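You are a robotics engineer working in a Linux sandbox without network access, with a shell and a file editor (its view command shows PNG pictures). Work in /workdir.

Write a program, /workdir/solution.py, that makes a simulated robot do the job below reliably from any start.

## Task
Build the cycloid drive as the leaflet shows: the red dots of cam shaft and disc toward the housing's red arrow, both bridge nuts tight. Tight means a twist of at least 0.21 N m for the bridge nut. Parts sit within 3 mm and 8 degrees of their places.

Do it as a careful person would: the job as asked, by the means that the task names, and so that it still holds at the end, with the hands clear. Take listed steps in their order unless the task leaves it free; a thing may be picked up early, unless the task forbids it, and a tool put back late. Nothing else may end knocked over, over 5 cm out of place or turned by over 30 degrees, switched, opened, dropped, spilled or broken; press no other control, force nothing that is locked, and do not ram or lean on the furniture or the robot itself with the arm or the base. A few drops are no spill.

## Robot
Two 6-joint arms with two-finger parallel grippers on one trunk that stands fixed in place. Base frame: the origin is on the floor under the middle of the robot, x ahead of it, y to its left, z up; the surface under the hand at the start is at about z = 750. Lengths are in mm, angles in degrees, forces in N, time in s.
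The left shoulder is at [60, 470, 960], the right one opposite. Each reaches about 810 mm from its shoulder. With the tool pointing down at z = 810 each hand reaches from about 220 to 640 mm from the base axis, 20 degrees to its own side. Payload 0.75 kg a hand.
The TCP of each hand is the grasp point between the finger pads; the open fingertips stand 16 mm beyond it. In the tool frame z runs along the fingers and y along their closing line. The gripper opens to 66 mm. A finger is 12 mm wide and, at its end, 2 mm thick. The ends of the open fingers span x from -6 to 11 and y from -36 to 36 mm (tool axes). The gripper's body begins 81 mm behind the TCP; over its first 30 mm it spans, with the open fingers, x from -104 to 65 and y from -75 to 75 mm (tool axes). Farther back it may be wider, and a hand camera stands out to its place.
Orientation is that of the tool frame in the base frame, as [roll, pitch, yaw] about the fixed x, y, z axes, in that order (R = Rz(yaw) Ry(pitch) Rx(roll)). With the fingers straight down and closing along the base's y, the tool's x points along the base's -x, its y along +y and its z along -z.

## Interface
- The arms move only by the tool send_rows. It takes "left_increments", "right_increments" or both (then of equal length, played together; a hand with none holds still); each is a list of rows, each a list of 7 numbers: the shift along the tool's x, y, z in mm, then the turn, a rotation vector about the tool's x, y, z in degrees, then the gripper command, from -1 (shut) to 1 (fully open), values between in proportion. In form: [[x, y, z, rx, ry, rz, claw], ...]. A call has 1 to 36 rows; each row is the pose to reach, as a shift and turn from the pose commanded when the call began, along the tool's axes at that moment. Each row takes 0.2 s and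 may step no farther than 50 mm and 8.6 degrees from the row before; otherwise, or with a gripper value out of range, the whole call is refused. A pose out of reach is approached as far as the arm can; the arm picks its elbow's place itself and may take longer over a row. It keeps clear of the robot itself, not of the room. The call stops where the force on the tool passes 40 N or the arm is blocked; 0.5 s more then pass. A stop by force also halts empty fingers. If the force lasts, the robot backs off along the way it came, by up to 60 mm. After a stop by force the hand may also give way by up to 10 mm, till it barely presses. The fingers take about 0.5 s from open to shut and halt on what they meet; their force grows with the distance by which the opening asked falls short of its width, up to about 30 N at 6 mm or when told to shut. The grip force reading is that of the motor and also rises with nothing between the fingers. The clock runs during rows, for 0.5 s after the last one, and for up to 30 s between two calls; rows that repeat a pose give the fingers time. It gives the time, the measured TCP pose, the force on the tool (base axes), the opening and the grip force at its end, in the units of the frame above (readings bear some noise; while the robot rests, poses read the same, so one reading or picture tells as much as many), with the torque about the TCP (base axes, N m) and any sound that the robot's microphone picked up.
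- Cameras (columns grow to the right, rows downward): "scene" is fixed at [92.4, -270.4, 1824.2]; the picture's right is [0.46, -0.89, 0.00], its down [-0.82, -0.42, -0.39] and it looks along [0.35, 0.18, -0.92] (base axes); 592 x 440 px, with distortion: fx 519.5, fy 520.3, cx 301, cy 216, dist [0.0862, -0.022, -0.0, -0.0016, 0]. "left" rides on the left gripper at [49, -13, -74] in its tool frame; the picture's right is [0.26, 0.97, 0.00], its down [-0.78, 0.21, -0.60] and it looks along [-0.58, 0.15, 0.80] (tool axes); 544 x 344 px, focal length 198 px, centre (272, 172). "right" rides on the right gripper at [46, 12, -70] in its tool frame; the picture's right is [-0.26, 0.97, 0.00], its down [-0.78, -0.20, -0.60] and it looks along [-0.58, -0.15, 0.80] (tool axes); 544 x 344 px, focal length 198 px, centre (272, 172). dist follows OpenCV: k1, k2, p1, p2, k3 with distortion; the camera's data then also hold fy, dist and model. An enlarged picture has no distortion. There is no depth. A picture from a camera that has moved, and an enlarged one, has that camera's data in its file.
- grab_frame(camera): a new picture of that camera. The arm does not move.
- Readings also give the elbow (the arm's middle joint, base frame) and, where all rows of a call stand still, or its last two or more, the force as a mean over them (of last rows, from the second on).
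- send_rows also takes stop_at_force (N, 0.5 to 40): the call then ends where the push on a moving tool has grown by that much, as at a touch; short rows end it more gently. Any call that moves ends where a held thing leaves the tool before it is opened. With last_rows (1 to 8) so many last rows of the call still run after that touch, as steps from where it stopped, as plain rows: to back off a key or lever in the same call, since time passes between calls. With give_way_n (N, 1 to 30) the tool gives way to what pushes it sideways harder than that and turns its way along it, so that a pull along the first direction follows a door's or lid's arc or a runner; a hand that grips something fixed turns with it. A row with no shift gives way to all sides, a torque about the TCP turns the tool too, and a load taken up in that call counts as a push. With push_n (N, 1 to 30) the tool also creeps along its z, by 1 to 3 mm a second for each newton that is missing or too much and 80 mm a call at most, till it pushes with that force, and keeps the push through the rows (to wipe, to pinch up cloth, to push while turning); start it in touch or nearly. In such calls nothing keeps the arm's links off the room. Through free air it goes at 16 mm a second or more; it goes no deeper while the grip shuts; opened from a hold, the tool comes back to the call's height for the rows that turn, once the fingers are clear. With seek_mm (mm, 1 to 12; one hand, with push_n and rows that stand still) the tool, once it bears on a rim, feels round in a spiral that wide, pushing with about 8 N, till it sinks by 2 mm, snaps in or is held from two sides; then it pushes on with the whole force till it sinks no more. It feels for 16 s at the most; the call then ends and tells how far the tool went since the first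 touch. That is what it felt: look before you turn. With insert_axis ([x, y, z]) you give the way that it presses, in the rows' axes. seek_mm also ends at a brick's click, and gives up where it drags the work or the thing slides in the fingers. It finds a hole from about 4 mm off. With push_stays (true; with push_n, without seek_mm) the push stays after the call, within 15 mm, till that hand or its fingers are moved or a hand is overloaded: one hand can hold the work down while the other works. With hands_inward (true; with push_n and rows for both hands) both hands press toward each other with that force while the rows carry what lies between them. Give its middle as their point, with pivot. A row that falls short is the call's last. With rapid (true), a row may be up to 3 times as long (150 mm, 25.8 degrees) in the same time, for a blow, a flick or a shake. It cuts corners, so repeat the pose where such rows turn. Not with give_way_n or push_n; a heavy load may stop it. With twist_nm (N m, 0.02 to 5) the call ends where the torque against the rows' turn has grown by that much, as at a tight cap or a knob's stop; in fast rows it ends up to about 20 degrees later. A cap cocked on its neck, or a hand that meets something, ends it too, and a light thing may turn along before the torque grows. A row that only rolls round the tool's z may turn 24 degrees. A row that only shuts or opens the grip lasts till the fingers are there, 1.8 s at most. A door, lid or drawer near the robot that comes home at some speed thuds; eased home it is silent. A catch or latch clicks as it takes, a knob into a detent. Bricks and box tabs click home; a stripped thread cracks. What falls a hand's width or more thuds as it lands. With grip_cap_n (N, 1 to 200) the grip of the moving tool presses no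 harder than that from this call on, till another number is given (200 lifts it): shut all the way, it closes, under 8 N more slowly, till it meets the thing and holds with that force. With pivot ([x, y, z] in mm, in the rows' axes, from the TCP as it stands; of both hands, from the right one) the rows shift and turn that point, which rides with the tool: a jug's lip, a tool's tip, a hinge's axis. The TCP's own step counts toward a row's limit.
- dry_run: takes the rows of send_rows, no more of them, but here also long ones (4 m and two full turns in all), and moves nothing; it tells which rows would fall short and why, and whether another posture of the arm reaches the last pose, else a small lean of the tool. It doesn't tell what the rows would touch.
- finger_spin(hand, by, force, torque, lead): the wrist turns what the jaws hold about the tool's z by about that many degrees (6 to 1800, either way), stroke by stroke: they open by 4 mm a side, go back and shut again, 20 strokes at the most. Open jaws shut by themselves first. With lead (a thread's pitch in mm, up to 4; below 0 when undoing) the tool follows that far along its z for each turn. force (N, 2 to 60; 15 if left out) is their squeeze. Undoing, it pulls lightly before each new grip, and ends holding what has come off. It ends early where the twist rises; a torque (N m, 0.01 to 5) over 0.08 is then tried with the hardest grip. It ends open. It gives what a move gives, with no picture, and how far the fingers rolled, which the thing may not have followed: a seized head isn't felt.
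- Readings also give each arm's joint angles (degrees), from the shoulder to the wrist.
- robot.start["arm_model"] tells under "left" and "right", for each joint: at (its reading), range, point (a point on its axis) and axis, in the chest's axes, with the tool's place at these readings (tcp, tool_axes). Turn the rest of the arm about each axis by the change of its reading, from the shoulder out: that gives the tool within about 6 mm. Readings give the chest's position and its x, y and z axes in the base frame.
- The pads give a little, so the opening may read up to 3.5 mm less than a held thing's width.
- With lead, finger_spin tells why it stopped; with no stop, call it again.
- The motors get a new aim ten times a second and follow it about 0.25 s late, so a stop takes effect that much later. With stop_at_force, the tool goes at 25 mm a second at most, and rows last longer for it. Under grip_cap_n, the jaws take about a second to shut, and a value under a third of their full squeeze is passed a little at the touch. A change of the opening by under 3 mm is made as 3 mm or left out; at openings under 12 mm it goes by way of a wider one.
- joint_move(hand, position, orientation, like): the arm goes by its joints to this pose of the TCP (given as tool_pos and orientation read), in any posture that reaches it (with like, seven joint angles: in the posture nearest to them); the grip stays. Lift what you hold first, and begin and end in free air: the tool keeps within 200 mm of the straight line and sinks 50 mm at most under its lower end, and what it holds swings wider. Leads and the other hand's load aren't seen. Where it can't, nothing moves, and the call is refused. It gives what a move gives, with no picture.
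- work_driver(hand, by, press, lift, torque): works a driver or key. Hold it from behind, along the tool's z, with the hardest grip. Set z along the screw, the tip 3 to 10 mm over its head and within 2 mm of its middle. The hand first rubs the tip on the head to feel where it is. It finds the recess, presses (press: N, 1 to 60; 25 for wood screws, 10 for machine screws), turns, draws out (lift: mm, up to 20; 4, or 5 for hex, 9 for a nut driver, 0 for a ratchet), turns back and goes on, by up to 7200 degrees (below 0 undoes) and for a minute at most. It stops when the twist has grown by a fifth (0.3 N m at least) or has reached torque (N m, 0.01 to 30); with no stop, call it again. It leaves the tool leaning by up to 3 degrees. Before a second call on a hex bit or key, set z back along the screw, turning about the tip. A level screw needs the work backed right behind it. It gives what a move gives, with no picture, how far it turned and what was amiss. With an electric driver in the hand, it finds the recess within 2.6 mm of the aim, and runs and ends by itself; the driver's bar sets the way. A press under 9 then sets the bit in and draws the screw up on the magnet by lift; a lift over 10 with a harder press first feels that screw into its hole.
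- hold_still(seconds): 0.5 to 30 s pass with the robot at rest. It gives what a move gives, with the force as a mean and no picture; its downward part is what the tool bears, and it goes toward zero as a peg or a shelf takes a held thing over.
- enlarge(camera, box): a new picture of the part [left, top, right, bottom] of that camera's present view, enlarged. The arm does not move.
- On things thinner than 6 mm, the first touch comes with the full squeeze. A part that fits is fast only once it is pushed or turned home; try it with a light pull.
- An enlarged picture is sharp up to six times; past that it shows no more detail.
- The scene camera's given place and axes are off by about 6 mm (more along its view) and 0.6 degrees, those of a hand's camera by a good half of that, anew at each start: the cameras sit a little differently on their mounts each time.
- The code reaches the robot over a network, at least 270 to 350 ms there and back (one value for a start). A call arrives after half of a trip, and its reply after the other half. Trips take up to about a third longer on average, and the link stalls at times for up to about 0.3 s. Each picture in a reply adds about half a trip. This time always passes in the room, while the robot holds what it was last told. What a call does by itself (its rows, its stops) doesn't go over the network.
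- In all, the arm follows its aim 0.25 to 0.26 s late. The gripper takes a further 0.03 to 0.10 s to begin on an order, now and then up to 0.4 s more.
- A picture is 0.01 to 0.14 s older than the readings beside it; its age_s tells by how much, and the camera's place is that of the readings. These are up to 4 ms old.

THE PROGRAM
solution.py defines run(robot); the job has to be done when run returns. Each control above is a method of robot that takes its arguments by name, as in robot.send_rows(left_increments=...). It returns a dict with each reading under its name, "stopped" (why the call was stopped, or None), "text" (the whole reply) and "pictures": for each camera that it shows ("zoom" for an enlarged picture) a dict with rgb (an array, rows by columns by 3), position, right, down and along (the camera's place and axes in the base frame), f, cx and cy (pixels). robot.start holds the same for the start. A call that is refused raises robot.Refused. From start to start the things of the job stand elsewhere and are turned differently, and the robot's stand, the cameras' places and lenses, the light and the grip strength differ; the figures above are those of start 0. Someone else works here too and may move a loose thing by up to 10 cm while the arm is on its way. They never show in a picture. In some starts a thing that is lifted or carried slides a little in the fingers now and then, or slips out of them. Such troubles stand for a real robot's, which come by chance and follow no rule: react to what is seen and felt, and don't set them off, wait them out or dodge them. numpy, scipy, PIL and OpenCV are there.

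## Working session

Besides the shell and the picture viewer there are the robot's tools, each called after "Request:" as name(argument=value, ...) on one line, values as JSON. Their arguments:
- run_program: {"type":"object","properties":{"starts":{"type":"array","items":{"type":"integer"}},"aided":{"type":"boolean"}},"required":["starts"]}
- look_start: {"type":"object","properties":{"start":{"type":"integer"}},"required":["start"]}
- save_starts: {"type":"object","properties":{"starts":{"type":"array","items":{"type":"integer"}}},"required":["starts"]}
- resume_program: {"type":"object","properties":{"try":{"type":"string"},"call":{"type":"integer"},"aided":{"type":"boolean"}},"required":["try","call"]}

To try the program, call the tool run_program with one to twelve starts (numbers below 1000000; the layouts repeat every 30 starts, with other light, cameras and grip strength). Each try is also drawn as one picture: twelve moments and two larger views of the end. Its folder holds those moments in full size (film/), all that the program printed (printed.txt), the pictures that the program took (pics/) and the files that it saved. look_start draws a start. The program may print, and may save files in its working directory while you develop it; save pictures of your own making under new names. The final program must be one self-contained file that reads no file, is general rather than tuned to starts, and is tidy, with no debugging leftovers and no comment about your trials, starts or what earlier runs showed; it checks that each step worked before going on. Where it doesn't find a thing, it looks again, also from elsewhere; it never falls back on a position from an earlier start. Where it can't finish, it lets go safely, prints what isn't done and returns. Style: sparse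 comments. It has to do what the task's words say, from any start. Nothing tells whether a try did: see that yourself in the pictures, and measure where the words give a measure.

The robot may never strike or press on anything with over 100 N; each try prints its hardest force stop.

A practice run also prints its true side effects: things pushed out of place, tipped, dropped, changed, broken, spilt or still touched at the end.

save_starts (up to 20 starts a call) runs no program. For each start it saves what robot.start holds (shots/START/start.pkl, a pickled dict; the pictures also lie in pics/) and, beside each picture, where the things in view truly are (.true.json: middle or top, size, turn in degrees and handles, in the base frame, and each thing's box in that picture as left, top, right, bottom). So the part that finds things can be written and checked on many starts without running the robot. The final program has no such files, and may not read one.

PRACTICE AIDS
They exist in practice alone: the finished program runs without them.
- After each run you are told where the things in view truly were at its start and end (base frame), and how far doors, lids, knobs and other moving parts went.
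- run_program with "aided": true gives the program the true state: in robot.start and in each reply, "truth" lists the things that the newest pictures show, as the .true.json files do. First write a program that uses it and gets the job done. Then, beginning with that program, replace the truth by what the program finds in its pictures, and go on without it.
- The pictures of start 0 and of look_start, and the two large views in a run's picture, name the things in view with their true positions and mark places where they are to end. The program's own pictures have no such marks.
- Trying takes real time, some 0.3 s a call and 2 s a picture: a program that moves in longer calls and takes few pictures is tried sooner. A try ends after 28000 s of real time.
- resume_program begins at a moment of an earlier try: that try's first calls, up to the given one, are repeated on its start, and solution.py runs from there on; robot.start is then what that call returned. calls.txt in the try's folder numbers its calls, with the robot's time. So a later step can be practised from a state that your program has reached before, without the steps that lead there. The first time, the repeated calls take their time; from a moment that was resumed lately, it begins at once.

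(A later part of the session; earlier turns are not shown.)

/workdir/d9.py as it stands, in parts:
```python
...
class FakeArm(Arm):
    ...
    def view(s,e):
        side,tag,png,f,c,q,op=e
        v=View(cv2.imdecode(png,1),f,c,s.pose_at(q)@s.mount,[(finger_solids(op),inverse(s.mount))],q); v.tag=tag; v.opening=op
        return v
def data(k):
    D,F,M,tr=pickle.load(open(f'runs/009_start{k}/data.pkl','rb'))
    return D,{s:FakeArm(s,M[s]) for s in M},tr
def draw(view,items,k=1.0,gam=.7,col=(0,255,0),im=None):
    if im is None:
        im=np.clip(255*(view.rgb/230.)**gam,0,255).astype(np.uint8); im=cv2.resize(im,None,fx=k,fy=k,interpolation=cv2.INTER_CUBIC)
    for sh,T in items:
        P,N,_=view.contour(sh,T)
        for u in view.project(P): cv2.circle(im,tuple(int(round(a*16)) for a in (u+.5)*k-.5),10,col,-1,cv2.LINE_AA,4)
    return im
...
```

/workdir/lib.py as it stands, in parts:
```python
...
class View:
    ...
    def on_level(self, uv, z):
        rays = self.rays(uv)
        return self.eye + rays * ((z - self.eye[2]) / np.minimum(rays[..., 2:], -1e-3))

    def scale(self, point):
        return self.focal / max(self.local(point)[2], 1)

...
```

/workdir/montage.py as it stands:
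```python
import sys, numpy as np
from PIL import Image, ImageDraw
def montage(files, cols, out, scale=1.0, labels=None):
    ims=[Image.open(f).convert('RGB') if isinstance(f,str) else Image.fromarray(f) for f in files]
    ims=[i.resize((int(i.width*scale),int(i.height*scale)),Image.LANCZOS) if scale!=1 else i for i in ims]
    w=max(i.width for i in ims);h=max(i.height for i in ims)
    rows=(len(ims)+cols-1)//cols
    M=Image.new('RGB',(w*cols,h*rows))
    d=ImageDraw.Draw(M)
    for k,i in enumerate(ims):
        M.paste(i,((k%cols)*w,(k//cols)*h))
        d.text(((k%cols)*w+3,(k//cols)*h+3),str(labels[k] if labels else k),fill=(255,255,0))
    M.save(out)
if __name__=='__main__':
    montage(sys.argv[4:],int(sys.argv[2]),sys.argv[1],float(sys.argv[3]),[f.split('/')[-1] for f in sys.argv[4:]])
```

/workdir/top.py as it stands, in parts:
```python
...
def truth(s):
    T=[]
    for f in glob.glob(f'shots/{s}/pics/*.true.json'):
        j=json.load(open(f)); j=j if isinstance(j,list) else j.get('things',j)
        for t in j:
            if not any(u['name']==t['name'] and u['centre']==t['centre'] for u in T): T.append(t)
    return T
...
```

```bash
cd /workdir && cat src/45_survey.py src/48_find.py src/50_room.py
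```

```text
# ---------------------------------------------------------------- learning where the arms truly are

def loose(place, angle):
    """The firmness of a pose that is known to about so many mm and radians."""
    return np.diag(np.r_[np.ones(3) * place, np.ones(3) * angle] ** -2.0)


class Sighting:
    """What one view says about the pose of a fixed thing, or of the fingers, before the lens."""

    def __init__(self, arm, fit, thing, slack):
        self.arm, self.joints, self.thing = arm, fit.view.joints, thing
        firmness, pull = fit.softened(np.repeat(slack, 3))
        values, vectors = np.linalg.eigh(firmness)
        root = np.sqrt(np.maximum(values, 1e-6))
        self.weights = root[:, None] * vectors.T @ np.kron(np.eye(2), fit.view.pose[:3, :3])
        self.bias = vectors.T @ pull / root
        self.seen = inverse(fit.view.pose) @ fit.pose


def adjust(sightings):
    """Sets the arms' errors and the places of the sighted things so that all sightings agree."""
    arms = list(dict.fromkeys(s.arm for s in sightings))
    things = list(dict.fromkeys(s.thing for s in sightings if s.thing))
    weights, bias, seen, joints = (np.array([getattr(s, name) for s in sightings])
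                                   for name in ("weights", "bias", "seen", "joints"))
    owner = np.array([arms.index(s.arm) for s in sightings])
    target = np.array([things.index(s.thing) if s.thing else -1 for s in sightings])

    def unpack(x):
        errors = ARM_USUAL + x[:18 * len(arms)].reshape(-1, 18) * ARM_DOUBT
        moves = x[18 * len(arms):].reshape(-1, 3) * [30, 30, 0.1]
        return errors, [nudge(t.pose, np.r_[m[:2], 0, 0, 0, m[2]]) for t, m in zip(things, moves)]

    def misses(x):
        errors, poses = unpack(x)
        local = np.array(poses + [np.eye(4)])[target]
        for k, arm in enumerate(arms):
            fixed = (owner == k) & (target >= 0)
            local[fixed] = np.linalg.solve(arm.linkage.pose(arm.true_joints(joints[fixed], errors[k])), local[fixed])
            local[owner == k] = inverse(nudge(arm.given_mount, errors[k, 12:])) @ local[owner == k]
        turns = Rotation.from_matrix(local[:, :3, :3] @ seen[:, :3, :3].transpose(0, 2, 1)).as_rotvec()
        return (weights @ np.c_[local[:, :3, 3] - seen[:, :3, 3], turns][..., None])[..., 0] - bias

    x = np.r_[np.concatenate([(arm.errors - ARM_USUAL) / (ARM_DOUBT + 1e-12) for arm in arms]), np.zeros(3 * len(things))]
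    trust = np.ones((len(sightings), 1))
    for _ in range(5):
        now = misses(x)
        slopes = np.array([((misses(x + 1e-4 * e) - now) * trust).ravel() for e in np.eye(len(x))]).T * 1e4
        x -= np.linalg.solve(slopes.T @ slopes + np.eye(len(x)), slopes.T @ (now * trust).ravel() + x)
        trust = (1 + (misses(x) ** 2).sum(1, keepdims=True) / 25) ** -0.5
    errors, poses = unpack(x)
    for arm, row in zip(arms, errors):
        arm.errors = row
    for thing, pose in zip(things, poses):
        thing.pose = pose
    return misses(x)


def sight_fingers(arm, view, opening):
    edges, prior = finger_edges(opening), view.pose @ inverse(arm.mount)
    view.screens = []
    starts = [prior @ shift(unit(arm.mount[:3, 3]) * depth) for depth in range(-12, 13, 4)]
    found = match(view, edges, starts, grid(18, 0.8, view.pose[:3, :2].T), 0.8)
    fits = [Fit(view, edges, pose, prior, loose(5, 1.2 * DEG)) for _, pose in found]
    return max(fits, key=lambda fit: fit.score, default=None)


def ring_of_holes():
    shape = Shape(3.0).circle(5.17, PLATE)
    for hole in RING:
        shape.circle(6.17, PLATE, hole)
    return shape


def search_housing(view, point, reach):
    """The housing's fit in a view whose own pose may be far off."""
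    ring, fits = ring_of_holes(), []
    starts = [standing([point[0], point[1], TABLE + dz], yaw) for yaw in np.arange(0, 40, 5) * DEG for dz in (-12, 12)]
    for _, pose in match(view, ring, starts, grid(reach, 3.0), 3.0, keep=2):
        pose = Fit(view, ring, pose, pose, loose(15, 5 * DEG), spans=(4, 2.5, 1.5)).pose
        for yaw in np.arange(9) * 40 * DEG:
            start = pose @ turn(Z * yaw)
            if view.redness(carry(start, HOUSING.marks)).any():
                fits.append(Fit(view, HOUSING.shape, start, start, loose(15, 5 * DEG)))
    return max(fits, key=lambda fit: fit.score, default=None)


# ---------------------------------------------------------------- finding things

WORKSPACE = np.array([(190.0, -620.0), (650.0, 520.0)])


def ground_points(low, high, step):
    return lattice(np.arange(low[0], high[0], step), np.arange(low[1], high[1], step), (TABLE,))


def search_mats(views):
    """The two dark squares on the light table, from all views laid together."""
    step, low = 3.0, WORKSPACE[0] - 60
    points = ground_points(low, WORKSPACE[1] + 60, step) + Z * MAT_HEIGHT
    total, count = np.zeros(len(points)), np.zeros(len(points))
    for view in views:
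        seen = view.shows(points)
        total[seen] += np.log(sample(view.rgb, view.project(points[seen])).mean(1) + 10)
        count[seen] += 1
    size = (len(np.unique(points[:, 0])), -1)
    light = np.where(count > 0, total / np.maximum(count, 1), np.nan).reshape(size).astype(np.float32)
    along = np.linspace(-0.45, 0.45, 16) * MAT_SIDE
    best, yaws = np.zeros(light.shape), np.zeros(light.shape)
    margin = int(MAT_SIDE / step)
    padded = np.pad(light, margin, constant_values=np.nan)

    def moved(offset):
        i, j = np.rint(offset[:2] / step).astype(int) + margin
        return padded[i:i + light.shape[0], j:j + light.shape[1]]

    for yaw in np.arange(0, 90, 3) * DEG:
        score = 0
        for out, across in (polar(1, yaw + np.array([k, k + 1]) * np.pi / 2) for k in range(4)):
            for place in out * MAT_SIDE / 2 + along[:, None] * across:
                score += np.nan_to_num(np.clip(moved(place + 7 * out) - moved(place - 7 * out), -0.3, 0.3))
        yaws[score > best] = yaw
        best = np.maximum(best, score)
    mats, best = [], best.ravel() / (0.3 * 4 * len(along))
    while len(mats) < 2 and best.max() > 0.4:
        at = points[best.argmax()] * [1, 1, 0] + Z * TABLE
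        mats.append(Thing(MAT, standing(at, yaws.ravel()[best.argmax()])))
        best[np.linalg.norm(points - at, axis=1) < MAT_SIDE] = 0
    return mats


def sharpen(thing, view, others=(), reach=5.0, slack=(0.2, 0.1 * DEG), turns=((0, 0, 0),), least=0.4):
    """Corrects the thing's pose by one more view, and gives the fit."""
    slack, middle = np.repeat(slack, 3), thing.middle
    step = max(0.8, reach / 12, 1.0 / view.scale(middle))
    starts = [shift(middle) @ turn(vector) @ shift(-middle) @ thing.pose for vector in turns]
    found = match(view, thing.shape, starts, grid(reach, step, view.pose[:3, :2].T), step, others, keep=2)
    room = np.linalg.inv(thing.spread + np.diag(slack ** 2))
    spans = np.array([1.6, 0.9, 0.5, 0.3]) * max(1.0, step / 1.2) ** np.array([1, 1, 0.5, 0])
    fits = [Fit(view, thing.shape, pose, thing.pose, room, others, spans) for _, pose in found or [(0, thing.pose)]]
    fit = max(fits, key=lambda item: item.score)
    if fit.score > least:
        firmness, pull = fit.softened(slack)
        thing.learn(firmness, firmness @ gap(thing.pose, fit.pose) + pull)
    return fit


# ---------------------------------------------------------------- room to move

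class Terrain:
    """The height of everything on the table, to tell where a hand may go."""

    ORIGIN, SIZE = np.array([60.0, -720.0]), (760, 1440)
    OWN_FRAME = (180.0, 875.0)
    LEAFLET_LEAN, LEAFLET_HEIGHT = 0.45, 270.0

    def __init__(self, table, bodies, leaflet):
        self.heights = np.full(self.SIZE, table, np.float32)
        x = np.arange(self.SIZE[0]) + self.ORIGIN[0]
        self.heights += np.clip((x - leaflet) / self.LEAFLET_LEAN, 0, self.LEAFLET_HEIGHT)[:, None]
        self.heights[x < self.OWN_FRAME[0]] = self.OWN_FRAME[1]
        for shape, pose in bodies:
            for solid in shape.solids:
                self.paint(solid, pose)
        self.widened = {0: self.heights}

    def paint(self, solid, pose):
        corners = carry(pose, solid.corners)[:, :2] - self.ORIGIN
        low = np.clip(np.floor(corners.min(0)), 0, self.SIZE).astype(int)
        high = np.clip(np.ceil(corners.max(0)) + 1, 0, self.SIZE).astype(int)
        x, y = np.ogrid[low[0]:high[0], low[1]:high[1]]
        planes = solid.planes @ inverse(pose)
        steep = np.where(np.abs(planes[:, 2]) < 1e-4, 1e-4, planes[:, 2])
        z = -((x[..., None] + self.ORIGIN[0]) * planes[:, 0] + (y[..., None] + self.ORIGIN[1]) * planes[:, 1]
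              + planes[:, 3] - 0.3) / steep
        top, bottom = z[..., steep > 0].min(-1), z[..., steep < 0].max(-1)
        window = self.heights[low[0]:high[0], low[1]:high[1]]
        window[:] = np.where(top >= bottom, np.maximum(window, top - 0.3), window)

    def height(self, points, margin=0):
        """The greatest height within margin of each point."""
        if margin not in self.widened:
            kernel = cv2.getStructuringElement(cv2.MORPH_ELLIPSE if margin < 8 else cv2.MORPH_RECT,
                                               (2 * margin + 1,) * 2)
            self.widened[margin] = cv2.dilate(self.heights, kernel)
        cells = np.clip(np.rint(points[..., :2] - self.ORIGIN).astype(int), 0, np.array(self.SIZE) - 1)
        return self.widened[margin][cells[..., 0], cells[..., 1]]

    def headroom(self, poses, points, margin):
        """For each pose, how far the lowest of these points stays above what is beneath it."""
        placed = np.swapaxes(poses[..., :3, :3] @ points.T, -1, -2) + poses[..., None, :3, 3]
        return (placed[..., 2] - self.height(placed, margin)).min(-1)


def hull_points(arm):
    points = [finger_points(max(arm.opening, 1.0))[::2], BODY_POINTS]
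    if arm.load:
        corners = arm.load.kind.corners
        points.append(carry(arm.load.pose, corners[::len(corners) // 80 + 1]))
        points.append(carry(arm.load.pose, arm.load.shape.points[::4]))
    return np.concatenate(points)


def raised(arm, pose, rise):
    """The joints for the pose that much higher, drawn in where it would be out of reach."""
    pose = shift(Z * rise) @ pose
    inward = unit((arm.linkage.shoulder - pose[:3, 3]) * [1, 1, 0])
    for pull in range(0, 100, 2):
        joints = arm.joints_for(shift(inward * pull) @ pose)
        if joints[2] >= LOWEST[2] and joints[1] <= HIGHEST[1] + DEG:
            break
    return np.clip(joints, LOWEST - 3 * DEG, HIGHEST + 3 * DEG)


def travel(arm, terrain, goal, pace=45.0):
    """Goes to the goal's joints, over whatever is in the way."""
    points = hull_points(arm)
    here, there = arm.tool, arm.pose_at(goal)
    ends = [(carry(pose, points)[:, 2].min(), pose) for pose in (here, there)]
    lowest = min(z for z, _ in ends)
    for level in lowest + np.array([0, 15, 30, 50, 75, 105, 140, 180, 230]):
        first, last = (raised(arm, pose, max(level - z, 0)) for z, pose in ends)
        poses = arm.pose_at(first + np.linspace(0, 1, 40)[:, None] * (last - first))
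        if terrain.headroom(poses, points, 12).min() > 12:
            break
    stations = []
    if level > ends[0][0] + 1:
        stations += [raised(arm, here, (level - ends[0][0]) * k) for k in (0.25, 0.5, 1)]
    if level > ends[1][0] + 1:
        stations += [raised(arm, there, (level - ends[1][0]) * k) for k in (1, 0.5, 0.25)]
    return arm.go(stations + [goal], pace)


def viewpoint(arm, terrain, point, distance, way):
    """Joints from which the camera sees the point from about that far, and about along way."""
    swing = heading(point - arm.linkage.shoulder)
    yaw, tilt, reach = (v.ravel() for v in np.meshgrid(
        swing + np.arange(-150, 151, 15) * DEG, np.arange(-30, 51, 10) * DEG, (1, 1.2, 1.5, 2)))
    lens = arm.mount[:3, 3]
    ray = unit(np.array([20, 0, TIP]) - lens)
    axes = pointing_down(yaw, tilt)
    poses = compose(axes, point - axes @ lens - (axes @ ray) * (distance * reach)[:, None])
    joints = arm.joints_for(poses)
    cost = (np.arccos(np.clip(axes @ ray @ unit(way), -1, 1)) / (10 * DEG) + 4 * (reach - 1)
            + np.abs(joints - arm.joints).max(1) / (90 * DEG) + np.abs(joints[:, 3]) / (60 * DEG))
    cost += 1e3 * (arm.leeway(joints) < 0) + 1e3 * (terrain.headroom(poses, hull_points(arm), 12) < 15)
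    return joints[cost.argmin()] if cost.min() < 1e3 else None


def slanted(bearing, angle):
    """The way of a look toward bearing, by angle off straight down."""
    return polar(np.sin(angle), bearing, -np.cos(angle))


def box_around(point, reach, low=0.0, high=0.0):
    return point + lattice((-reach, reach), (-reach, reach), (low, high))
```

```bash
cd /workdir && cat t2.py; cat dev.py d9.py
```

```text
import sys; sys.path.insert(0,'/workdir')
from dev import Rec
import pickle
np.set_printoptions(precision=2,suppress=True,linewidth=200)
LOG=open('trace.txt','w')
def say(*a): print(*a,file=LOG,flush=True)
TILTS=np.array([0,7,-7,14,-14,21,-21,30,-30,40,-40,45,-45,50,-50])*DEG
AZ=np.arange(24)*15*DEG
def holds(kind):
    axes=pointing_down(AZ[None,:],TILTS[:,None]+0*AZ)
    return compose(axes,Z*kind.grip[1]-axes@np.array([PAD_X,0,TIP-0.7]))
def costs(arm,ter,kind,pose):
    poses=pose@holds(kind); q=arm.joints_for(poses)
    f=ter.headroom(poses,finger_points(kind.grip[0]+8),2); b=ter.headroom(poses,BODY_POINTS,6)
    c=np.abs(TILTS)[:,None]/(10*DEG)+np.abs(q[...,5])/(180*DEG)+np.abs(q[...,3])/(90*DEG)
    return c+1e3*((arm.leeway(q)<2*DEG)|(f<1)|(b<5)),poses
def sharpen(thing,view,others=(),reach=5.0,step=0.8,slack=(0.2,0.1*DEG)):
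    slack=np.repeat(slack,3); own=np.linalg.inv(thing.spread)
    found=match(view,thing.shape,[thing.pose],grid(reach,step,view.pose[:3,:2].T),step,others)
    if not found: return None
    fit=Fit(view,thing.shape,found[0][1],thing.pose,np.linalg.inv(thing.spread+np.diag(slack**2)),others)
    firm,pull=fit.softened(slack)
    thing.spread=np.linalg.inv(own+firm); thing.pose=nudge(thing.pose,thing.spread@(firm@gap(thing.pose,fit.pose)+pull))
    return fit
N=[0]
def keep(view,items,name):
    im=np.clip(255*(view.rgb/230.)**.7,0,255).astype(np.uint8)
    for sh,T in items:
        P,_,_=view.contour(sh,T)
        for u in view.project(P): cv2.circle(im,tuple(int(round(a*16)) for a in u),8,(0,255,0),-1,cv2.LINE_AA,4)
    cv2.imwrite(f'k{N[0]:03d}_{name}.jpg',im[...,::-1]); N[0]+=1
def state(a):
    r=a.reply; s=a.side
    return f"t{r['time_s']:.0f} stop={r['stopped']} F{np.array(r[s+'_ft_force'])} T{np.array(r[s+'_ft_torque'])} lag{(a.aim-a.joints)/DEG} op{a.opening} gf{r[s+'_grasp_force']}"
def line(a,pose,pace=12,n=3):
    p0=a.pose_at(a.aim+SAG*a.linkage.torques(a.aim)); g=gap(p0,pose)
    return a.go([a.joints_for(nudge(p0,g*k/n)) for k in range(1,n+1)],pace)
def calibrate(robot,arms,H,ter):
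    S=[]
    for a in arms:
        c=H.pose[:3,3]+[0,0,26]; sw=heading(c-a.linkage.shoulder)
        for i,(b,ang,d) in enumerate(((0,20,240),(70,30,190),(140,25,190),(-140,25,190),(-70,40,190),(0,55,200),(0,5,150))):
            q=viewpoint(a,ter,c,d,slanted(sw+b*DEG,ang*DEG))
            if q is None: continue
            travel(a,ter,q)
            if i==0:
                a.open_to(40,3); v=a.picture(carry(a.tool,box_around(np.array([0,0,0.]),34,-12,16))); f=sight_fingers(a,v,a.opening); S.append(Sighting(a,f,None,(.3,.2*DEG))); adjust(S); a.claw=1.
            v=a.picture(box_around(c,90 if i==0 else 65)); f=search_housing(v,c,60 if i<3 else 24)
            if f and f.score>.55: S.append(Sighting(a,f,H,(.5,.15*DEG))); r=adjust(S)
        travel(a,ter,park(a))
    say('cal',np.sqrt((r**2).mean()))
park=lambda a:a.joints_for(compose(pointing_down(np.array(0.),np.array(0.)),np.array([320,a.sign*480,985.])))
KINDS={k.name:k for k in (PIN,SHAFT,DISC,FLANGE,BRIDGE,NUT)}; KINDS['bronze bush']=BUSH
def run(robot):
    robot=Rec(robot); tr=robot.start['truth']
    arms={s:Arm(robot,s) for s in ('left','right')}
    for a in arms.values(): a.jump(park(a))
    tr=robot.grab_frame(camera='scene')['truth']
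    Ht=[t for t in tr if t['name']=='drive housing'][0]; H=Thing(HOUSING,standing([*Ht['centre'][:2],750],(Ht['yaw']-90)*DEG)); H0=H.pose.copy()
    box=Shape(); box.solids.append(block((-400,-700,0),(400,700,65)))
    a=arms['left']
    calibrate(robot,[a],H,Terrain(750,[H.body,(box,shift([400,0,750]))],505))
    fix=H.pose@inverse(H0); things=[]
    for t in tr:
        if t['name'] in KINDS:
            k=KINDS[t['name']]; things.append(Thing(k,fix@standing(np.array(t['centre'])-k.middle,(t['yaw']-90)*DEG))); things[-1].tilt=t['tilt']
    done=[]; free=list(range(9)); n=0
    for pin in [t for t in things if t.kind is PIN and t.tilt==0]:
        rest=[t.body for t in things if t is not pin]+[H.body]+done
        ter=Terrain(756,rest,590); c0,p0=costs(a,ter,PIN,pin.pose); best=None
        for h in free:
            c1,p1=costs(a,ter,PIN,H.pose@shift(RING[h]+Z*(PLATE-8))); c=c0.min(1)+c1.min(1); j=c.argmin()
            if best is None or c[j]<best[0]: best=(c[j],h,j,c0[j].argmin(),c1[j].argmin())
        if best[0]>500: say('no plan'); continue
        _,h,j,i0,i1=best; G=holds(PIN); say('--- pin',n,'hole',h,'tilt',TILTS[j]/DEG,'q',a.joints_for(pin.pose@G[j,i0])/DEG)
        a.claw=2*28/66-1
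        travel(a,Terrain(756,rest+[pin.body],590),a.joints_for(shift(Z*35)@pin.pose@G[j,i0]))
        pin.spread=np.diag(np.array([4,4,1.5,1*DEG,1*DEG,1*DEG])**2); was=pin.pose
        v=a.picture(box_around(pin.middle,24)); f=sharpen(pin,v,reach=9); keep(v,[pin.body],'pick'); say('seen',round(f.score,2),gap(was,pin.pose)[:3])
        goal=pin.pose@G[j,i0]; line(a,shift(Z*16)@goal); e=gap(a.tool,shift(Z*16)@goal); say('above',e[:3],state(a))
        line(a,goal); say('at',gap(a.tool,goal)[:3],state(a))
        a.open_to(0,3); say('shut',gap(a.tool,goal)[:3],state(a))
        held=Thing(PIN,inverse(a.tool)@pin.pose); held.pose[1,3]=0; held.spread=np.diag(np.array([2,.5,2,2*DEG,6*DEG,2*DEG])**2); a.load=held; things.remove(pin)
        def inhand(tag):
            held.spread=np.diag(np.array([2,.5,2,2*DEG,6*DEG,2*DEG])**2)
            v=a.picture(carry(a.tool,box_around(held.middle,13,-13,13))).seen_from(a.mount); f=sharpen(held,v); keep(v,[held.body,(finger_edges(a.opening),np.eye(4))],tag)
            say(tag,round(f.score,2),'foot',held.pose[:3,3],'axis',held.pose[:3,2]/DEG,'sd',np.sqrt(np.diag(held.spread))[:3])
        line(a,shift(Z*40)@goal,30); inhand('hand')
        seat=shift(RING[h]+Z*PLATE)@G[j,i1]@inverse(G[j,i0])
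        travel(a,ter,a.joints_for(shift(Z*25)@H.pose@seat@inverse(held.pose)))
        inhand('hand2')
        L=Thing(HOUSING,H.pose,3,1.5*DEG); v=a.picture(box_around(H.pose[:3,3]+Z*PLATE,50)); f=sharpen(L,v,[(PIN.shape,a.tool@held.pose)]+done,step=1); keep(v,[L.body],'housing'); say('housing',round(f.score,2),gap(H.pose,L.pose)/np.r_[1,1,1,DEG,DEG,DEG])
        T=L.pose@seat
        def off(): 
            p=inverse(L.pose@shift(RING[h]+Z*PLATE))@a.tool@held.pose; return np.r_[p[:3,3],lean(p)/DEG]
        line(a,shift(Z*4)@T@inverse(held.pose)); say('hover',off(),state(a))
        mode=(n+int(Ht['centre'][0]))%3
        if mode>0:
            for it in range(4):
                if norm(off()[:2])<.7: break
                want=a.joints_for(shift(Z*4)@T@inverse(held.pose)); aim=a.aim+want-a.joints; up=aim+a.joints_for(shift(Z*24)@T@inverse(held.pose))-want+np.array([.8,0,0,1,0,0])*DEG
                a.send([up,up]+a.stride(up,aim,8)+[aim]); say('hop',off(),state(a))
        down=a.tool[:3,:3].T@-Z
        if mode<2:
            r=a.read(robot.send_rows(left_increments=[[0,0,0,0,0,0,-1]]*3,push_n=8,seek_mm=4,insert_axis=down.tolist())); say('seek',off(),state(a)); say(r['text'][:500].replace('\n',' | '))
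            inhand('hand3'); a.claw=2*22/66-1; a.read(robot.send_rows(left_increments=[[0,0,0,0,0,0,a.claw]]*3)); say('open',off(),state(a))
            a.read(robot.send_rows(left_increments=[[*(-down*k),0,0,0,a.claw] for k in (10,20,30,40)])); a.jump(a.joints)
        else:
            base=a.aim-a.joints_for(shift(Z*4)@T@inverse(held.pose))
            for z in (-2,-7,-12):
                a.send(a.stride(a.aim,base+a.joints_for(shift(Z*z)@T@inverse(held.pose)),4)); say('push',z,off(),state(a))
            inhand('hand3'); a.open_to(22,3); say('open',off(),state(a)); line(a,shift(Z*35)@a.tool,15)
        a.load=None; done.append((PIN.shape,H.pose@shift(RING[h]+Z*(PLATE-8)))); free.remove(h); n+=1
        v=a.picture(box_around(T[:3,3],25)); keep(v,[(PIN.shape,shift(-8*Z)@T)],'after')
        say('truth',[(t['centre'],t['tilt']) for t in robot.grab_frame(camera='scene')['truth'] if t['name'] in('ring pin','drive housing') and norm(np.array(t['centre'][:2])-Ht['centre'][:2])<70])
    travel(a,Terrain(756,[t.body for t in things]+[H.body]+done,590),park(a))
import time, os, pickle
import numpy as np
from scipy.spatial.transform import Rotation as Ro
class Rec:
    def __init__(s, robot):
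        s._r=robot; s.start=robot.start; s.Refused=robot.Refused; s._f=open('log.pkl','wb'); s._n=0
        s._dump('start',{},robot.start)
    def _dump(s,name,kw,r):
        import cv2
        r2={k:v for k,v in r.items() if k!='pictures'}
        r2['pictures']={c:{**{k:v for k,v in p.items() if k!='rgb'},'png':cv2.imencode('.png',p['rgb'])[1]} for c,p in r.get('pictures',{}).items()}
        pickle.dump((name,kw,r2,time.time()),s._f); s._f.flush()
    def __getattr__(s,name):
        def f(**kw):
            s._n+=1
            r=getattr(s._r,name)(**kw); s._dump(name,kw,r); return r
        return f
def load(d):
    import cv2
    out=[]
    with open(os.path.join(d,'log.pkl'),'rb') as f:
        while True:
            try: e=pickle.load(f)
            except EOFError: break
            for p in e[2]['pictures'].values(): p['rgb']=cv2.imdecode(p.pop('png'),1)
            out.append(e)
    return out
from lib import *
import pickle
from montage import montage
np.set_printoptions(precision=2,suppress=True,linewidth=170)
class FakeArm(Arm):
    def __init__(s,side,mount):
        s.side=side; s.sign=1 if side=='left' else -1; s.linkage=Linkage((60,470*s.sign,960)); s.given_mount=mount; s.errors=np.zeros(18); s.load=None; s.opening=66
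    def view(s,e):
        side,tag,png,f,c,q,op=e
        v=View(cv2.imdecode(png,1),f,c,s.pose_at(q)@s.mount,[(finger_solids(op),inverse(s.mount))],q); v.tag=tag; v.opening=op
        return v
def data(k):
    D,F,M,tr=pickle.load(open(f'runs/009_start{k}/data.pkl','rb'))
    return D,{s:FakeArm(s,M[s]) for s in M},tr
def draw(view,items,k=1.0,gam=.7,col=(0,255,0),im=None):
    if im is None:
        im=np.clip(255*(view.rgb/230.)**gam,0,255).astype(np.uint8); im=cv2.resize(im,None,fx=k,fy=k,interpolation=cv2.INTER_CUBIC)
    for sh,T in items:
        P,N,_=view.contour(sh,T)
        for u in view.project(P): cv2.circle(im,tuple(int(round(a*16)) for a in (u+.5)*k-.5),10,col,-1,cv2.LINE_AA,4)
    return im
if __name__=='__main__':
    import sys
    D,A,tr=data(int(sys.argv[1]))
    V=[A[e[0]].view(e) for e in D if e[0]==sys.argv[2] and e[1] in sys.argv[3]]
    print([(v.rgb.shape,round(v.focal)) for v in V])
    montage([draw(v,[],544/v.rgb.shape[1]) for v in V],3,'v/a.png')
```

```bash
cd /workdir && cat top.py; head -c 2500 top.txt; ls shots | head -40; ls runs | tail -30; cat c3.py; cat t1.py | head -70
```

```text
import pickle,numpy as np,cv2,json,glob
from montage import montage
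def truth(s):
    T=[]
    for f in glob.glob(f'shots/{s}/pics/*.true.json'):
        j=json.load(open(f)); j=j if isinstance(j,list) else j.get('things',j)
        for t in j:
            if not any(u['name']==t['name'] and u['centre']==t['centre'] for u in T): T.append(t)
    return T
if __name__=='__main__':
  ims=[]
  for s in range(30):
    st=pickle.load(open(f'shots/{s}/start.pkl','rb')); p=st['pictures']['scene']
    k=.42; xs=np.arange(900,100,-1/k); ys=np.arange(650,-650,-1/k); Yg,Xg=np.meshgrid(ys,xs); P=np.stack([Xg,Yg,np.full_like(Xg,750)],-1)-p['position']
    C=np.stack([P@np.array(p[a]) for a in ('right','down','along')],-1); u=C[...,:2]/C[...,2:]; r2=(u**2).sum(-1,keepdims=True); d=p.get('dist',[0]*5); u=u*(1+d[0]*r2+d[1]*r2*r2)
    im=cv2.remap(p['rgb'],np.float32(u*p['f']+[p['cx'],p['cy']]),None,cv2.INTER_CUBIC); im=np.uint8(255*np.clip(im/np.percentile(im,98),0,1)**.8)
    px=lambda c:(int((650-c[1])*k),int((900-c[0])*k))
    for x in (500,600): cv2.line(im,px((x,650)),px((x,600)),(255,0,0),1)
    for y in (470,-470): cv2.circle(im,px((60,y)),int(595*k),(0,255,255),1)
    for t in truth(s):
        cv2.circle(im,px(t['centre']),2,(255,0,255),-1)
        if t['name']=='leaflet': print(s,t)
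    ims.append(im)
  montage(ims[:15],3,'v/a.png'); montage(ims[15:],3,'v/b.png',1,list(range(15,30)))
top - 19:23:17 up 26 min,  0 users,  load average: 0.13, 0.04, 0.01
Tasks: 79 total, 1 running, 78 sleep, 0 d-sleep, 0 stopped, 0 zombie
%Cpu(s):  0.0 us,  0.0 sy,  0.0 ni,100.0 id,  0.0 wa,  0.0 hi,  0.0 si,  0.0 st 
MiB Mem :   3984.7 total,   3760.6 free,    267.3 used,    161.3 buff/cache     
MiB Swap:      0.0 total,      0.0 free,      0.0 used.   3717.5 avail Mem 

  PID USER      PR  NI    VIRT    RES    SHR S  %CPU  %MEM     TIME+ COMMAND
    1 root      10 -10   65000  12716   9960 S   0.0   0.3   0:04.80 process_a+
    2 root      20   0       0      0      0 S   0.0   0.0   0:00.00 kthreadd
    3 root      20   0       0      0      0 S   0.0   0.0   0:00.00 pool_work+
    4 root       0 -20       0      0      0 I   0.0   0.0   0:00.00 kworker/R+
    5 root       0 -20       0      0      0 I   0.0   0.0   0:00.00 kworker/R+
    6 root       0 -20       0      0      0 I   0.0   0.0   0:00.00 kworker/R+
    7 root       0 -20       0      0      0 I   0.0   0.0   0:00.00 kworker/R+
    8 root       0 -20       0      0      0 I   0.0   0.0   0:00.00 kworker/R+
    9 root      20   0       0      0      0 I   0.0   0.0   0:00.14 kworker/0+
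top - 19:23:32 up 26 min,  0 users,  load average: 0.10, 0.04, 0.01
Tasks: 79 total, 1 running, 78 sleep, 0 d-sleep, 0 stopped, 0 zombie
%Cpu(s):  0.0 us,  0.0 sy,  0.0 ni,100.0 id,  0.0 wa,  0.0 hi,  0.0 si,  0.0 st 
MiB Mem :   3984.7 total,   3760.6 free,    267.2 used,    161.3 buff/cache     
MiB Swap:      0.0 total,      0.0 free,      0.0 used.   3717.5 avail Mem 

  PID USER      PR  NI    VIRT    RES    SHR S  %CPU  %MEM     TIME+ COMMAND
    1 root      10 -10   65000  12716   9960 S   0.0   0.3   0:04.84 process_a+
    2 root      20   0       0      0      0 S   0.0   0.0   0:00.00 kthreadd
    3 root      20   0       0      0      0 S   0.0   0.0   0:00.00 pool_work+
    4 root       0 -20       0      0      0 I   0.0   0.0   0:00.00 kworker/R+
    5 root       0 -20       0      0      0 I   0.0   0.0   0:00.00 kworker/R+
    6 root       0 -20       0      0      0 I   0.0   0.0   0:00.00 kworker/R+
    7 root       0 -20       0      0      0 I   0.0   0.0   0:00.00 kworker/R+
    8 root       0 -20       0      0      0 I   0.0   0.0   0:00.00 kworker/R+
    9 root      20   0       0      0      0 I   0.0   0.0   0:00.14 kworker/0+
top - 19:23:48 up 27 min,  0 users,  load average: 0.08, 0.04, 0.01
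Tasks: 79 total, 1 running, 78 sleep, 0 d-sleep, 0 stopped, 0 zombie
%Cpu(s):  0.0 us,  2.0
1
10
11
12
13
14
15
16
17
18
19
2
20
21
22
23
24
25
26
27
28
29
3
4
5
6
7
8
9
007_start0
007_start1
007_start10
007_start11
007_start2
007_start3
007_start4
007_start5
007_start6
007_start7
007_start8
007_start9
008_start1
008_start22
009_start0
009_start1
009_start10
009_start11
009_start2
009_start3
009_start4
009_start5
009_start6
009_start7
009_start8
009_start9
010_start19
010_start4
011_start4
012_start4
from d9 import *
import time,sys,lib
CAL=pickle.load(open('cal9.pkl','rb')); ims=[]
for k in range(12):
    D,A,tr=data(k)
    for s in A: A[s].errors=CAL[k][0][s]
    V=[(A[e[0]],A[e[0]].view(e)) for e in D if e[1] in('survey','find')]
    t0=time.time(); mats=search_mats([v for a,v in V]); t1=time.time()-t0; out=[]
    for m in mats:
        sc=[]
        for a,v in V:
            f=Fit(v,m.shape,m.pose,m.pose,loose(4,.7*DEG),spans=(9,5,2.5,1.2,.6))
            if f.share>.1:
                # side offset
                P,N,_=v.contour(m.shape,f.pose); sc.append((round(f.score,2),round(f.share,2)))
                if k in(0,5) and len(ims)<16: ims.append(draw(v,[(m.shape,f.pose)],.75))
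        out.append((m.pose[:2,3],round(yaw_of(m.pose)/DEG),len(sc),np.round(np.sort([x for x,_ in sc]),1)))
    print(k,round(t1,1),*out,sep='\n   ')
montage(ims,4,'v/a.png')

import sys; sys.path.insert(0,'/workdir')
from dev import Rec
import pickle
def run(robot):
    robot=Rec(robot); tr={t['name']:t for t in robot.start['truth']}
    arms={s:Arm(robot,s) for s in ('left','right')}; D=[]; F=[]
    park=lambda a:a.joints_for(compose(pointing_down(np.array(0.),np.array(0.)),np.array([320,a.sign*480,985.])))
    for a in arms.values(): a.jump(park(a))
    Ht=tr['drive housing']; H=standing([*Ht['centre'][:2],750],(Ht['yaw']-90)*DEG)
    box=Shape(); box.solids.append(block((-400,-700,0),(400,700,65)))
    ter=Terrain(750,[(HOUSING.shape,H),(box,shift([400,0,750]))],505)
    def shot(a,tag,pts):
        v=a.picture(pts); D.append((a.side,tag,cv2.imencode('.png',v.rgb)[1],v.focal,v.centre,v.joints,a.opening))
    def look(a,tag,p,dist,way,reach):
        q=viewpoint(a,ter,p,dist,way)
        if q is None: print('none',a.side,tag,p); return
        if not travel(a,ter,q): print('stop',a.side,tag,a.reply['stopped']); a.jump(q)
        shot(a,tag,box_around(p,reach))
    for s in ('right','left'):
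        a=arms[s]; c=H[:3,3]+[0,0,26]; sw=heading(c-a.linkage.shoulder)
        if s=='right':
            for x,y in ((330,-140),(330,-10),(450,-140),(450,-10)): look(a,'find',np.array([x,y,776.]),290,slanted(0,10*DEG),110)
        for b,ang,d in ((0,20,200),(70,30,190),(140,25,190),(-140,25,190),(-70,40,190),(0,55,200),(50,50,230),(0,5,150)):
            look(a,'housing',c,d,slanted(sw+b*DEG,ang*DEG),62)
        look(a,'housing',c,230,slanted(sw,25*DEG),62)
        for op in (40,66):
            a.open_to(op,3); shot(a,'fingers',carry(a.tool,np.r_[finger_edges(op).points[::5]]))
        if s=='left': P=[(x,y) for x in (270,400,530) for y in (110,330)]
        else: P=[(x,y) for x in (330,490) for y in (-280,-470)]
        for b in (50,-50):
            for x,y in P:
                p=np.array([x,y,765.]); look(a,'survey',p,250,slanted(heading(p-a.linkage.shoulder)+b*DEG,25*DEG),75 if s=='left' else 95)
            P=P[::-1]
        rng=np.random.default_rng(int(c[0])); n=0
        while n<14:
            p=np.array([rng.uniform(240,450),a.sign*rng.uniform(-100,400),rng.uniform(850,880)])
            T=compose(pointing_down(np.array(heading(p-a.linkage.shoulder)+rng.uniform(-1,1)*(1.2 if n%2 else 2.6)),np.array(rng.uniform(-15,35)*DEG*(n%2))),p); q=a.joints_for(T)
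            if a.leeway(q)<0 or ter.headroom(T,hull_points(a),12)<15: continue
            n+=1; travel(a,ter,q+np.array([0,-3,-1,0,0,0])*DEG); a.go([q],12); rec=[(a.reply['time_s'],a.aim,a.joints)]
            for k in range(3): a.send([a.aim]*8); rec.append((a.reply['time_s'],a.aim,a.joints))
            F.append((s,rec))
        travel(a,ter,park(a))
    a=arms['right']
    for x in (200,240,280):
        for yaw in (0,90,170):
            T=compose(pointing_down(np.array(yaw*DEG),np.array(0.)),np.array([x,-250,900.])); rows=[]
            for z in np.arange(900,745,-10):
                T[2,3]=z; S=inverse(a.linkage.pose(a.aim))@T; rows.append([*S[:3,3],*(turn_of(S)/DEG),1])
            if Ht['centre'][0]%3==0: print(x,yaw,robot.dry_run(right_increments=np.array(rows).tolist())['text'][:400],file=open('dry.txt','a'))
    pickle.dump((D,F,{s:a.given_mount for s,a in arms.items()},robot.start['truth']),open('data.pkl','wb'))
```

View /workdir/start0/pics/000_scene.png

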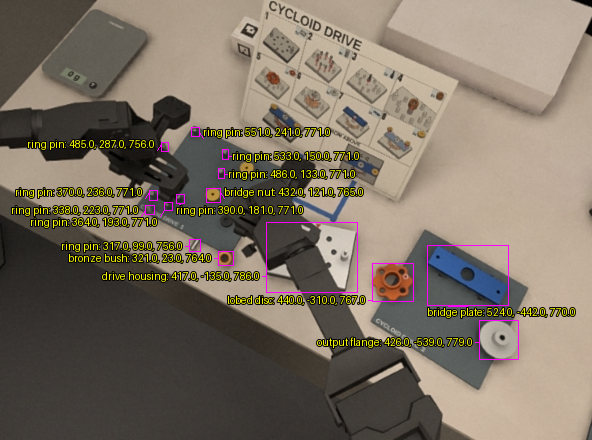

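```bash
cd /workdir && cat > e1.py <<'EOF'
from d9 import *
import sys
k=int(sys.argv[1])
D,A,tr=data(k)
V=[A[e[0]].view(e) for e in D if e[1] in('survey',) and e[0]==sys.argv[2]]
print([(v.rgb.shape,round(v.focal), round(v.scale(v.on_level(v.size/2,760)),2)) for v in V])
montage([draw(v,[],544/v.rgb.shape[1]) for v in V],3,'v/a.png')
EOF
python3 e1.py 1 left; python3 - <<'EOF'
import sys; sys.path.insert(0,'/workdir')
import os; os.chdir('/workdir')
from top import truth
import collections
for s in (0,1):
    for t in truth(s): print(s,{k:v for k,v in t.items() if k!='box'})
EOF
```

```text
[((344, 544, 3), 368, np.float64(1.59)), ((344, 544, 3), 454, np.float64(2.03)), ((344, 544, 3), 549, np.float64(2.36)), ((344, 544, 3), 408, np.float64(1.83)), ((344, 544, 3), 486, np.float64(2.08)), ((344, 544, 3), 378, np.float64(1.67)), ((344, 544, 3), 394, np.float64(1.75)), ((344, 544, 3), 476, np.float64(1.97)), ((344, 544, 3), 456, np.float64(2.0)), ((344, 544, 3), 540, np.float64(2.34)), ((344, 544, 3), 485, np.float64(2.1)), ((344, 544, 3), 454, np.float64(1.98))]
0 {'name': 'drive housing', 'centre': [417.0, -135.0, 786.0], 'size': [170.0, 132.0, 71.0], 'yaw': 105.0, 'tilt': 0, 'foot_top_z': [750.0, 821.0]}
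0 {'name': 'ring pin', 'centre': [338.0, 223.0, 771.0], 'size': [12.0, 12.0, 26.0], 'yaw': 4.0, 'tilt': 0, 'foot_top_z': [758.0, 784.0]}
0 {'name': 'ring pin', 'centre': [370.0, 236.0, 771.0], 'size': [12.0, 12.0, 26.0], 'yaw': 165.0, 'tilt': 0, 'foot_top_z': [758.0, 784.0]}
0 {'name': 'ring pin', 'centre': [317.0, 99.0, 756.0], 'size': [12.0, 12.0, 26.0], 'yaw': 90.0, 'tilt': 90, 'foot_top_z': [749.0, 763.0]}
0 {'name': 'ring pin', 'centre': [390.0, 181.0, 771.0], 'size': [12.0, 12.0, 26.0], 'yaw': 94.0, 'tilt': 0, 'foot_top_z': [758.0, 784.0]}
0 {'name': 'ring pin', 'centre': [551.0, 241.0, 771.0], 'size': [12.0, 12.0, 26.0], 'yaw': -51.0, 'tilt': 0, 'foot_top_z': [758.0, 784.0]}
0 {'name': 'ring pin', 'centre': [364.0, 193.0, 771.0], 'size': [12.0, 12.0, 26.0], 'yaw': 157.0, 'tilt': 0, 'foot_top_z': [758.0, 784.0]}
0 {'name': 'ring pin', 'centre': [533.0, 150.0, 771.0], 'size': [12.0, 12.0, 26.0], 'yaw': -48.0, 'tilt': 0, 'foot_top_z': [758.0, 784.0]}
0 {'name': 'ring pin', 'centre': [486.0, 133.0, 771.0], 'size': [12.0, 12.0, 26.0], 'yaw': -25.0, 'tilt': 0, 'foot_top_z': [758.0, 784.0]}
0 {'name': 'ring pin', 'centre': [485.0, 287.0, 756.0], 'size': [12.0, 12.0, 26.0], 'yaw': -41.0, 'tilt': 90, 'foot_top_z': [750.0, 762.0]}
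0 {'name': 'cam shaft', 'centre': [582.0, 11.0, 778.0], 'size': [18.0, 18.0, 56.0], 'yaw': -148.0, 'tilt': 0, 'foot_top_z': [750.0, 806.0]}
0 {'name': 'bronze bush', 'centre': [321.0, 23.0, 764.0], 'size': [30.0, 30.0, 19.0], 'yaw': 68.0, 'tilt': 21, 'foot_top_z': [747.0, 781.0]}
0 {'name': 'lobed disc', 'centre': [440.0, -310.0, 767.0], 'size': [78.0, 78.0, 20.0], 'yaw': 47.0, 'tilt': 11, 'foot_top_z': [747.0, 788.0]}
0 {'name': 'output flange', 'centre': [426.0, -539.0, 779.0], 'size': [72.0, 72.0, 43.0], 'yaw': 78.0, 'tilt': 0, 'foot_top_z': [758.0, 801.0]}
0 {'name': 'bridge plate', 'centre': [524.0, -442.0, 770.0], 'size': [160.0, 46.0, 10.0], 'yaw': -95.0, 'tilt': 0, 'foot_top_z': [765.0, 775.0]}
0 {'name': 'bridge nut', 'centre': [432.0, 121.0, 765.0], 'size': [31.0, 31.0, 15.0], 'yaw': 123.0, 'tilt': 0, 'foot_top_z': [758.0, 773.0]}
1 {'name': 'drive housing', 'centre': [319.0, -23.0, 786.0], 'size': [170.0, 132.0, 71.0], 'yaw': 32.0, 'tilt': 0, 'foot_top_z': [750.0, 821.0]}
1 {'name': 'ring pin', 'centre': [305.0, 189.0, 771.0], 'size': [12.0, 12.0, 26.0], 'yaw': 20.0, 'tilt': 0, 'foot_top_z': [758.0, 784.0]}
1 {'name': 'ring pin', 'centre': [376.0, 291.0, 771.0], 'size': [12.0, 12.0, 26.0], 'yaw': -170.0, 'tilt': 0, 'foot_top_z': [758.0, 784.0]}
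1 {'name': 'ring pin', 'centre': [335.0, 377.0, 756.0], 'size': [12.0, 12.0, 26.0], 'yaw': -5.0, 'tilt': 90, 'foot_top_z': [749.0, 763.0]}
1 {'name': 'ring pin', 'centre': [295.0, 374.0, 763.0], 'size': [12.0, 12.0, 26.0], 'yaw': 26.0, 'tilt': 0, 'foot_top_z': [750.0, 776.0]}
1 {'name': 'ring pin', 'centre': [412.0, 278.0, 771.0], 'size': [12.0, 12.0, 26.0], 'yaw': 144.0, 'tilt': 0, 'foot_top_z': [758.0, 784.0]}
1 {'name': 'ring pin', 'centre': [413.0, 322.0, 771.0], 'size': [12.0, 12.0, 26.0], 'yaw': -168.0, 'tilt': 0, 'foot_top_z': [758.0, 784.0]}
1 {'name': 'ring pin', 'centre': [296.0, 312.0, 771.0], 'size': [12.0, 12.0, 26.0], 'yaw': -64.0, 'tilt': 0, 'foot_top_z': [758.0, 784.0]}
1 {'name': 'ring pin', 'centre': [464.0, 367.0, 763.0], 'size': [12.0, 12.0, 26.0], 'yaw': -117.0, 'tilt': 0, 'foot_top_z': [750.0, 776.0]}
1 {'name': 'ring pin', 'centre': [366.0, 208.0, 771.0], 'size': [12.0, 12.0, 26.0], 'yaw': 176.0, 'tilt': 0, 'foot_top_z': [758.0, 784.0]}
1 {'name': 'cam shaft', 'centre': [468.0, 79.0, 759.0], 'size': [18.0, 18.0, 56.0], 'yaw': -175.0, 'tilt': 90, 'foot_top_z': [748.0, 769.0]}
1 {'name': 'bronze bush', 'centre': [491.0, 169.0, 768.0], 'size': [30.0, 30.0, 19.0], 'yaw': -78.0, 'tilt': 0, 'foot_top_z': [758.0, 777.0]}
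1 {'name': 'lobed disc', 'centre': [338.0, -241.0, 767.0], 'size': [78.0, 78.0, 20.0], 'yaw': -135.0, 'tilt': 10, 'foot_top_z': [747.0, 786.0]}
1 {'name': 'output flange', 'centre': [357.0, -431.0, 779.0], 'size': [72.0, 72.0, 43.0], 'yaw': -82.0, 'tilt': 0, 'foot_top_z': [758.0, 801.0]}
1 {'name': 'bridge plate', 'centre': [478.0, -385.0, 770.0], 'size': [160.0, 46.0, 10.0], 'yaw': -97.0, 'tilt': 0, 'foot_top_z': [765.0, 775.0]}
1 {'name': 'bridge nut', 'centre': [472.0, 299.0, 765.0], 'size': [31.0, 31.0, 15.0], 'yaw': -113.0, 'tilt': 0, 'foot_top_z': [758.0, 773.0]}
```

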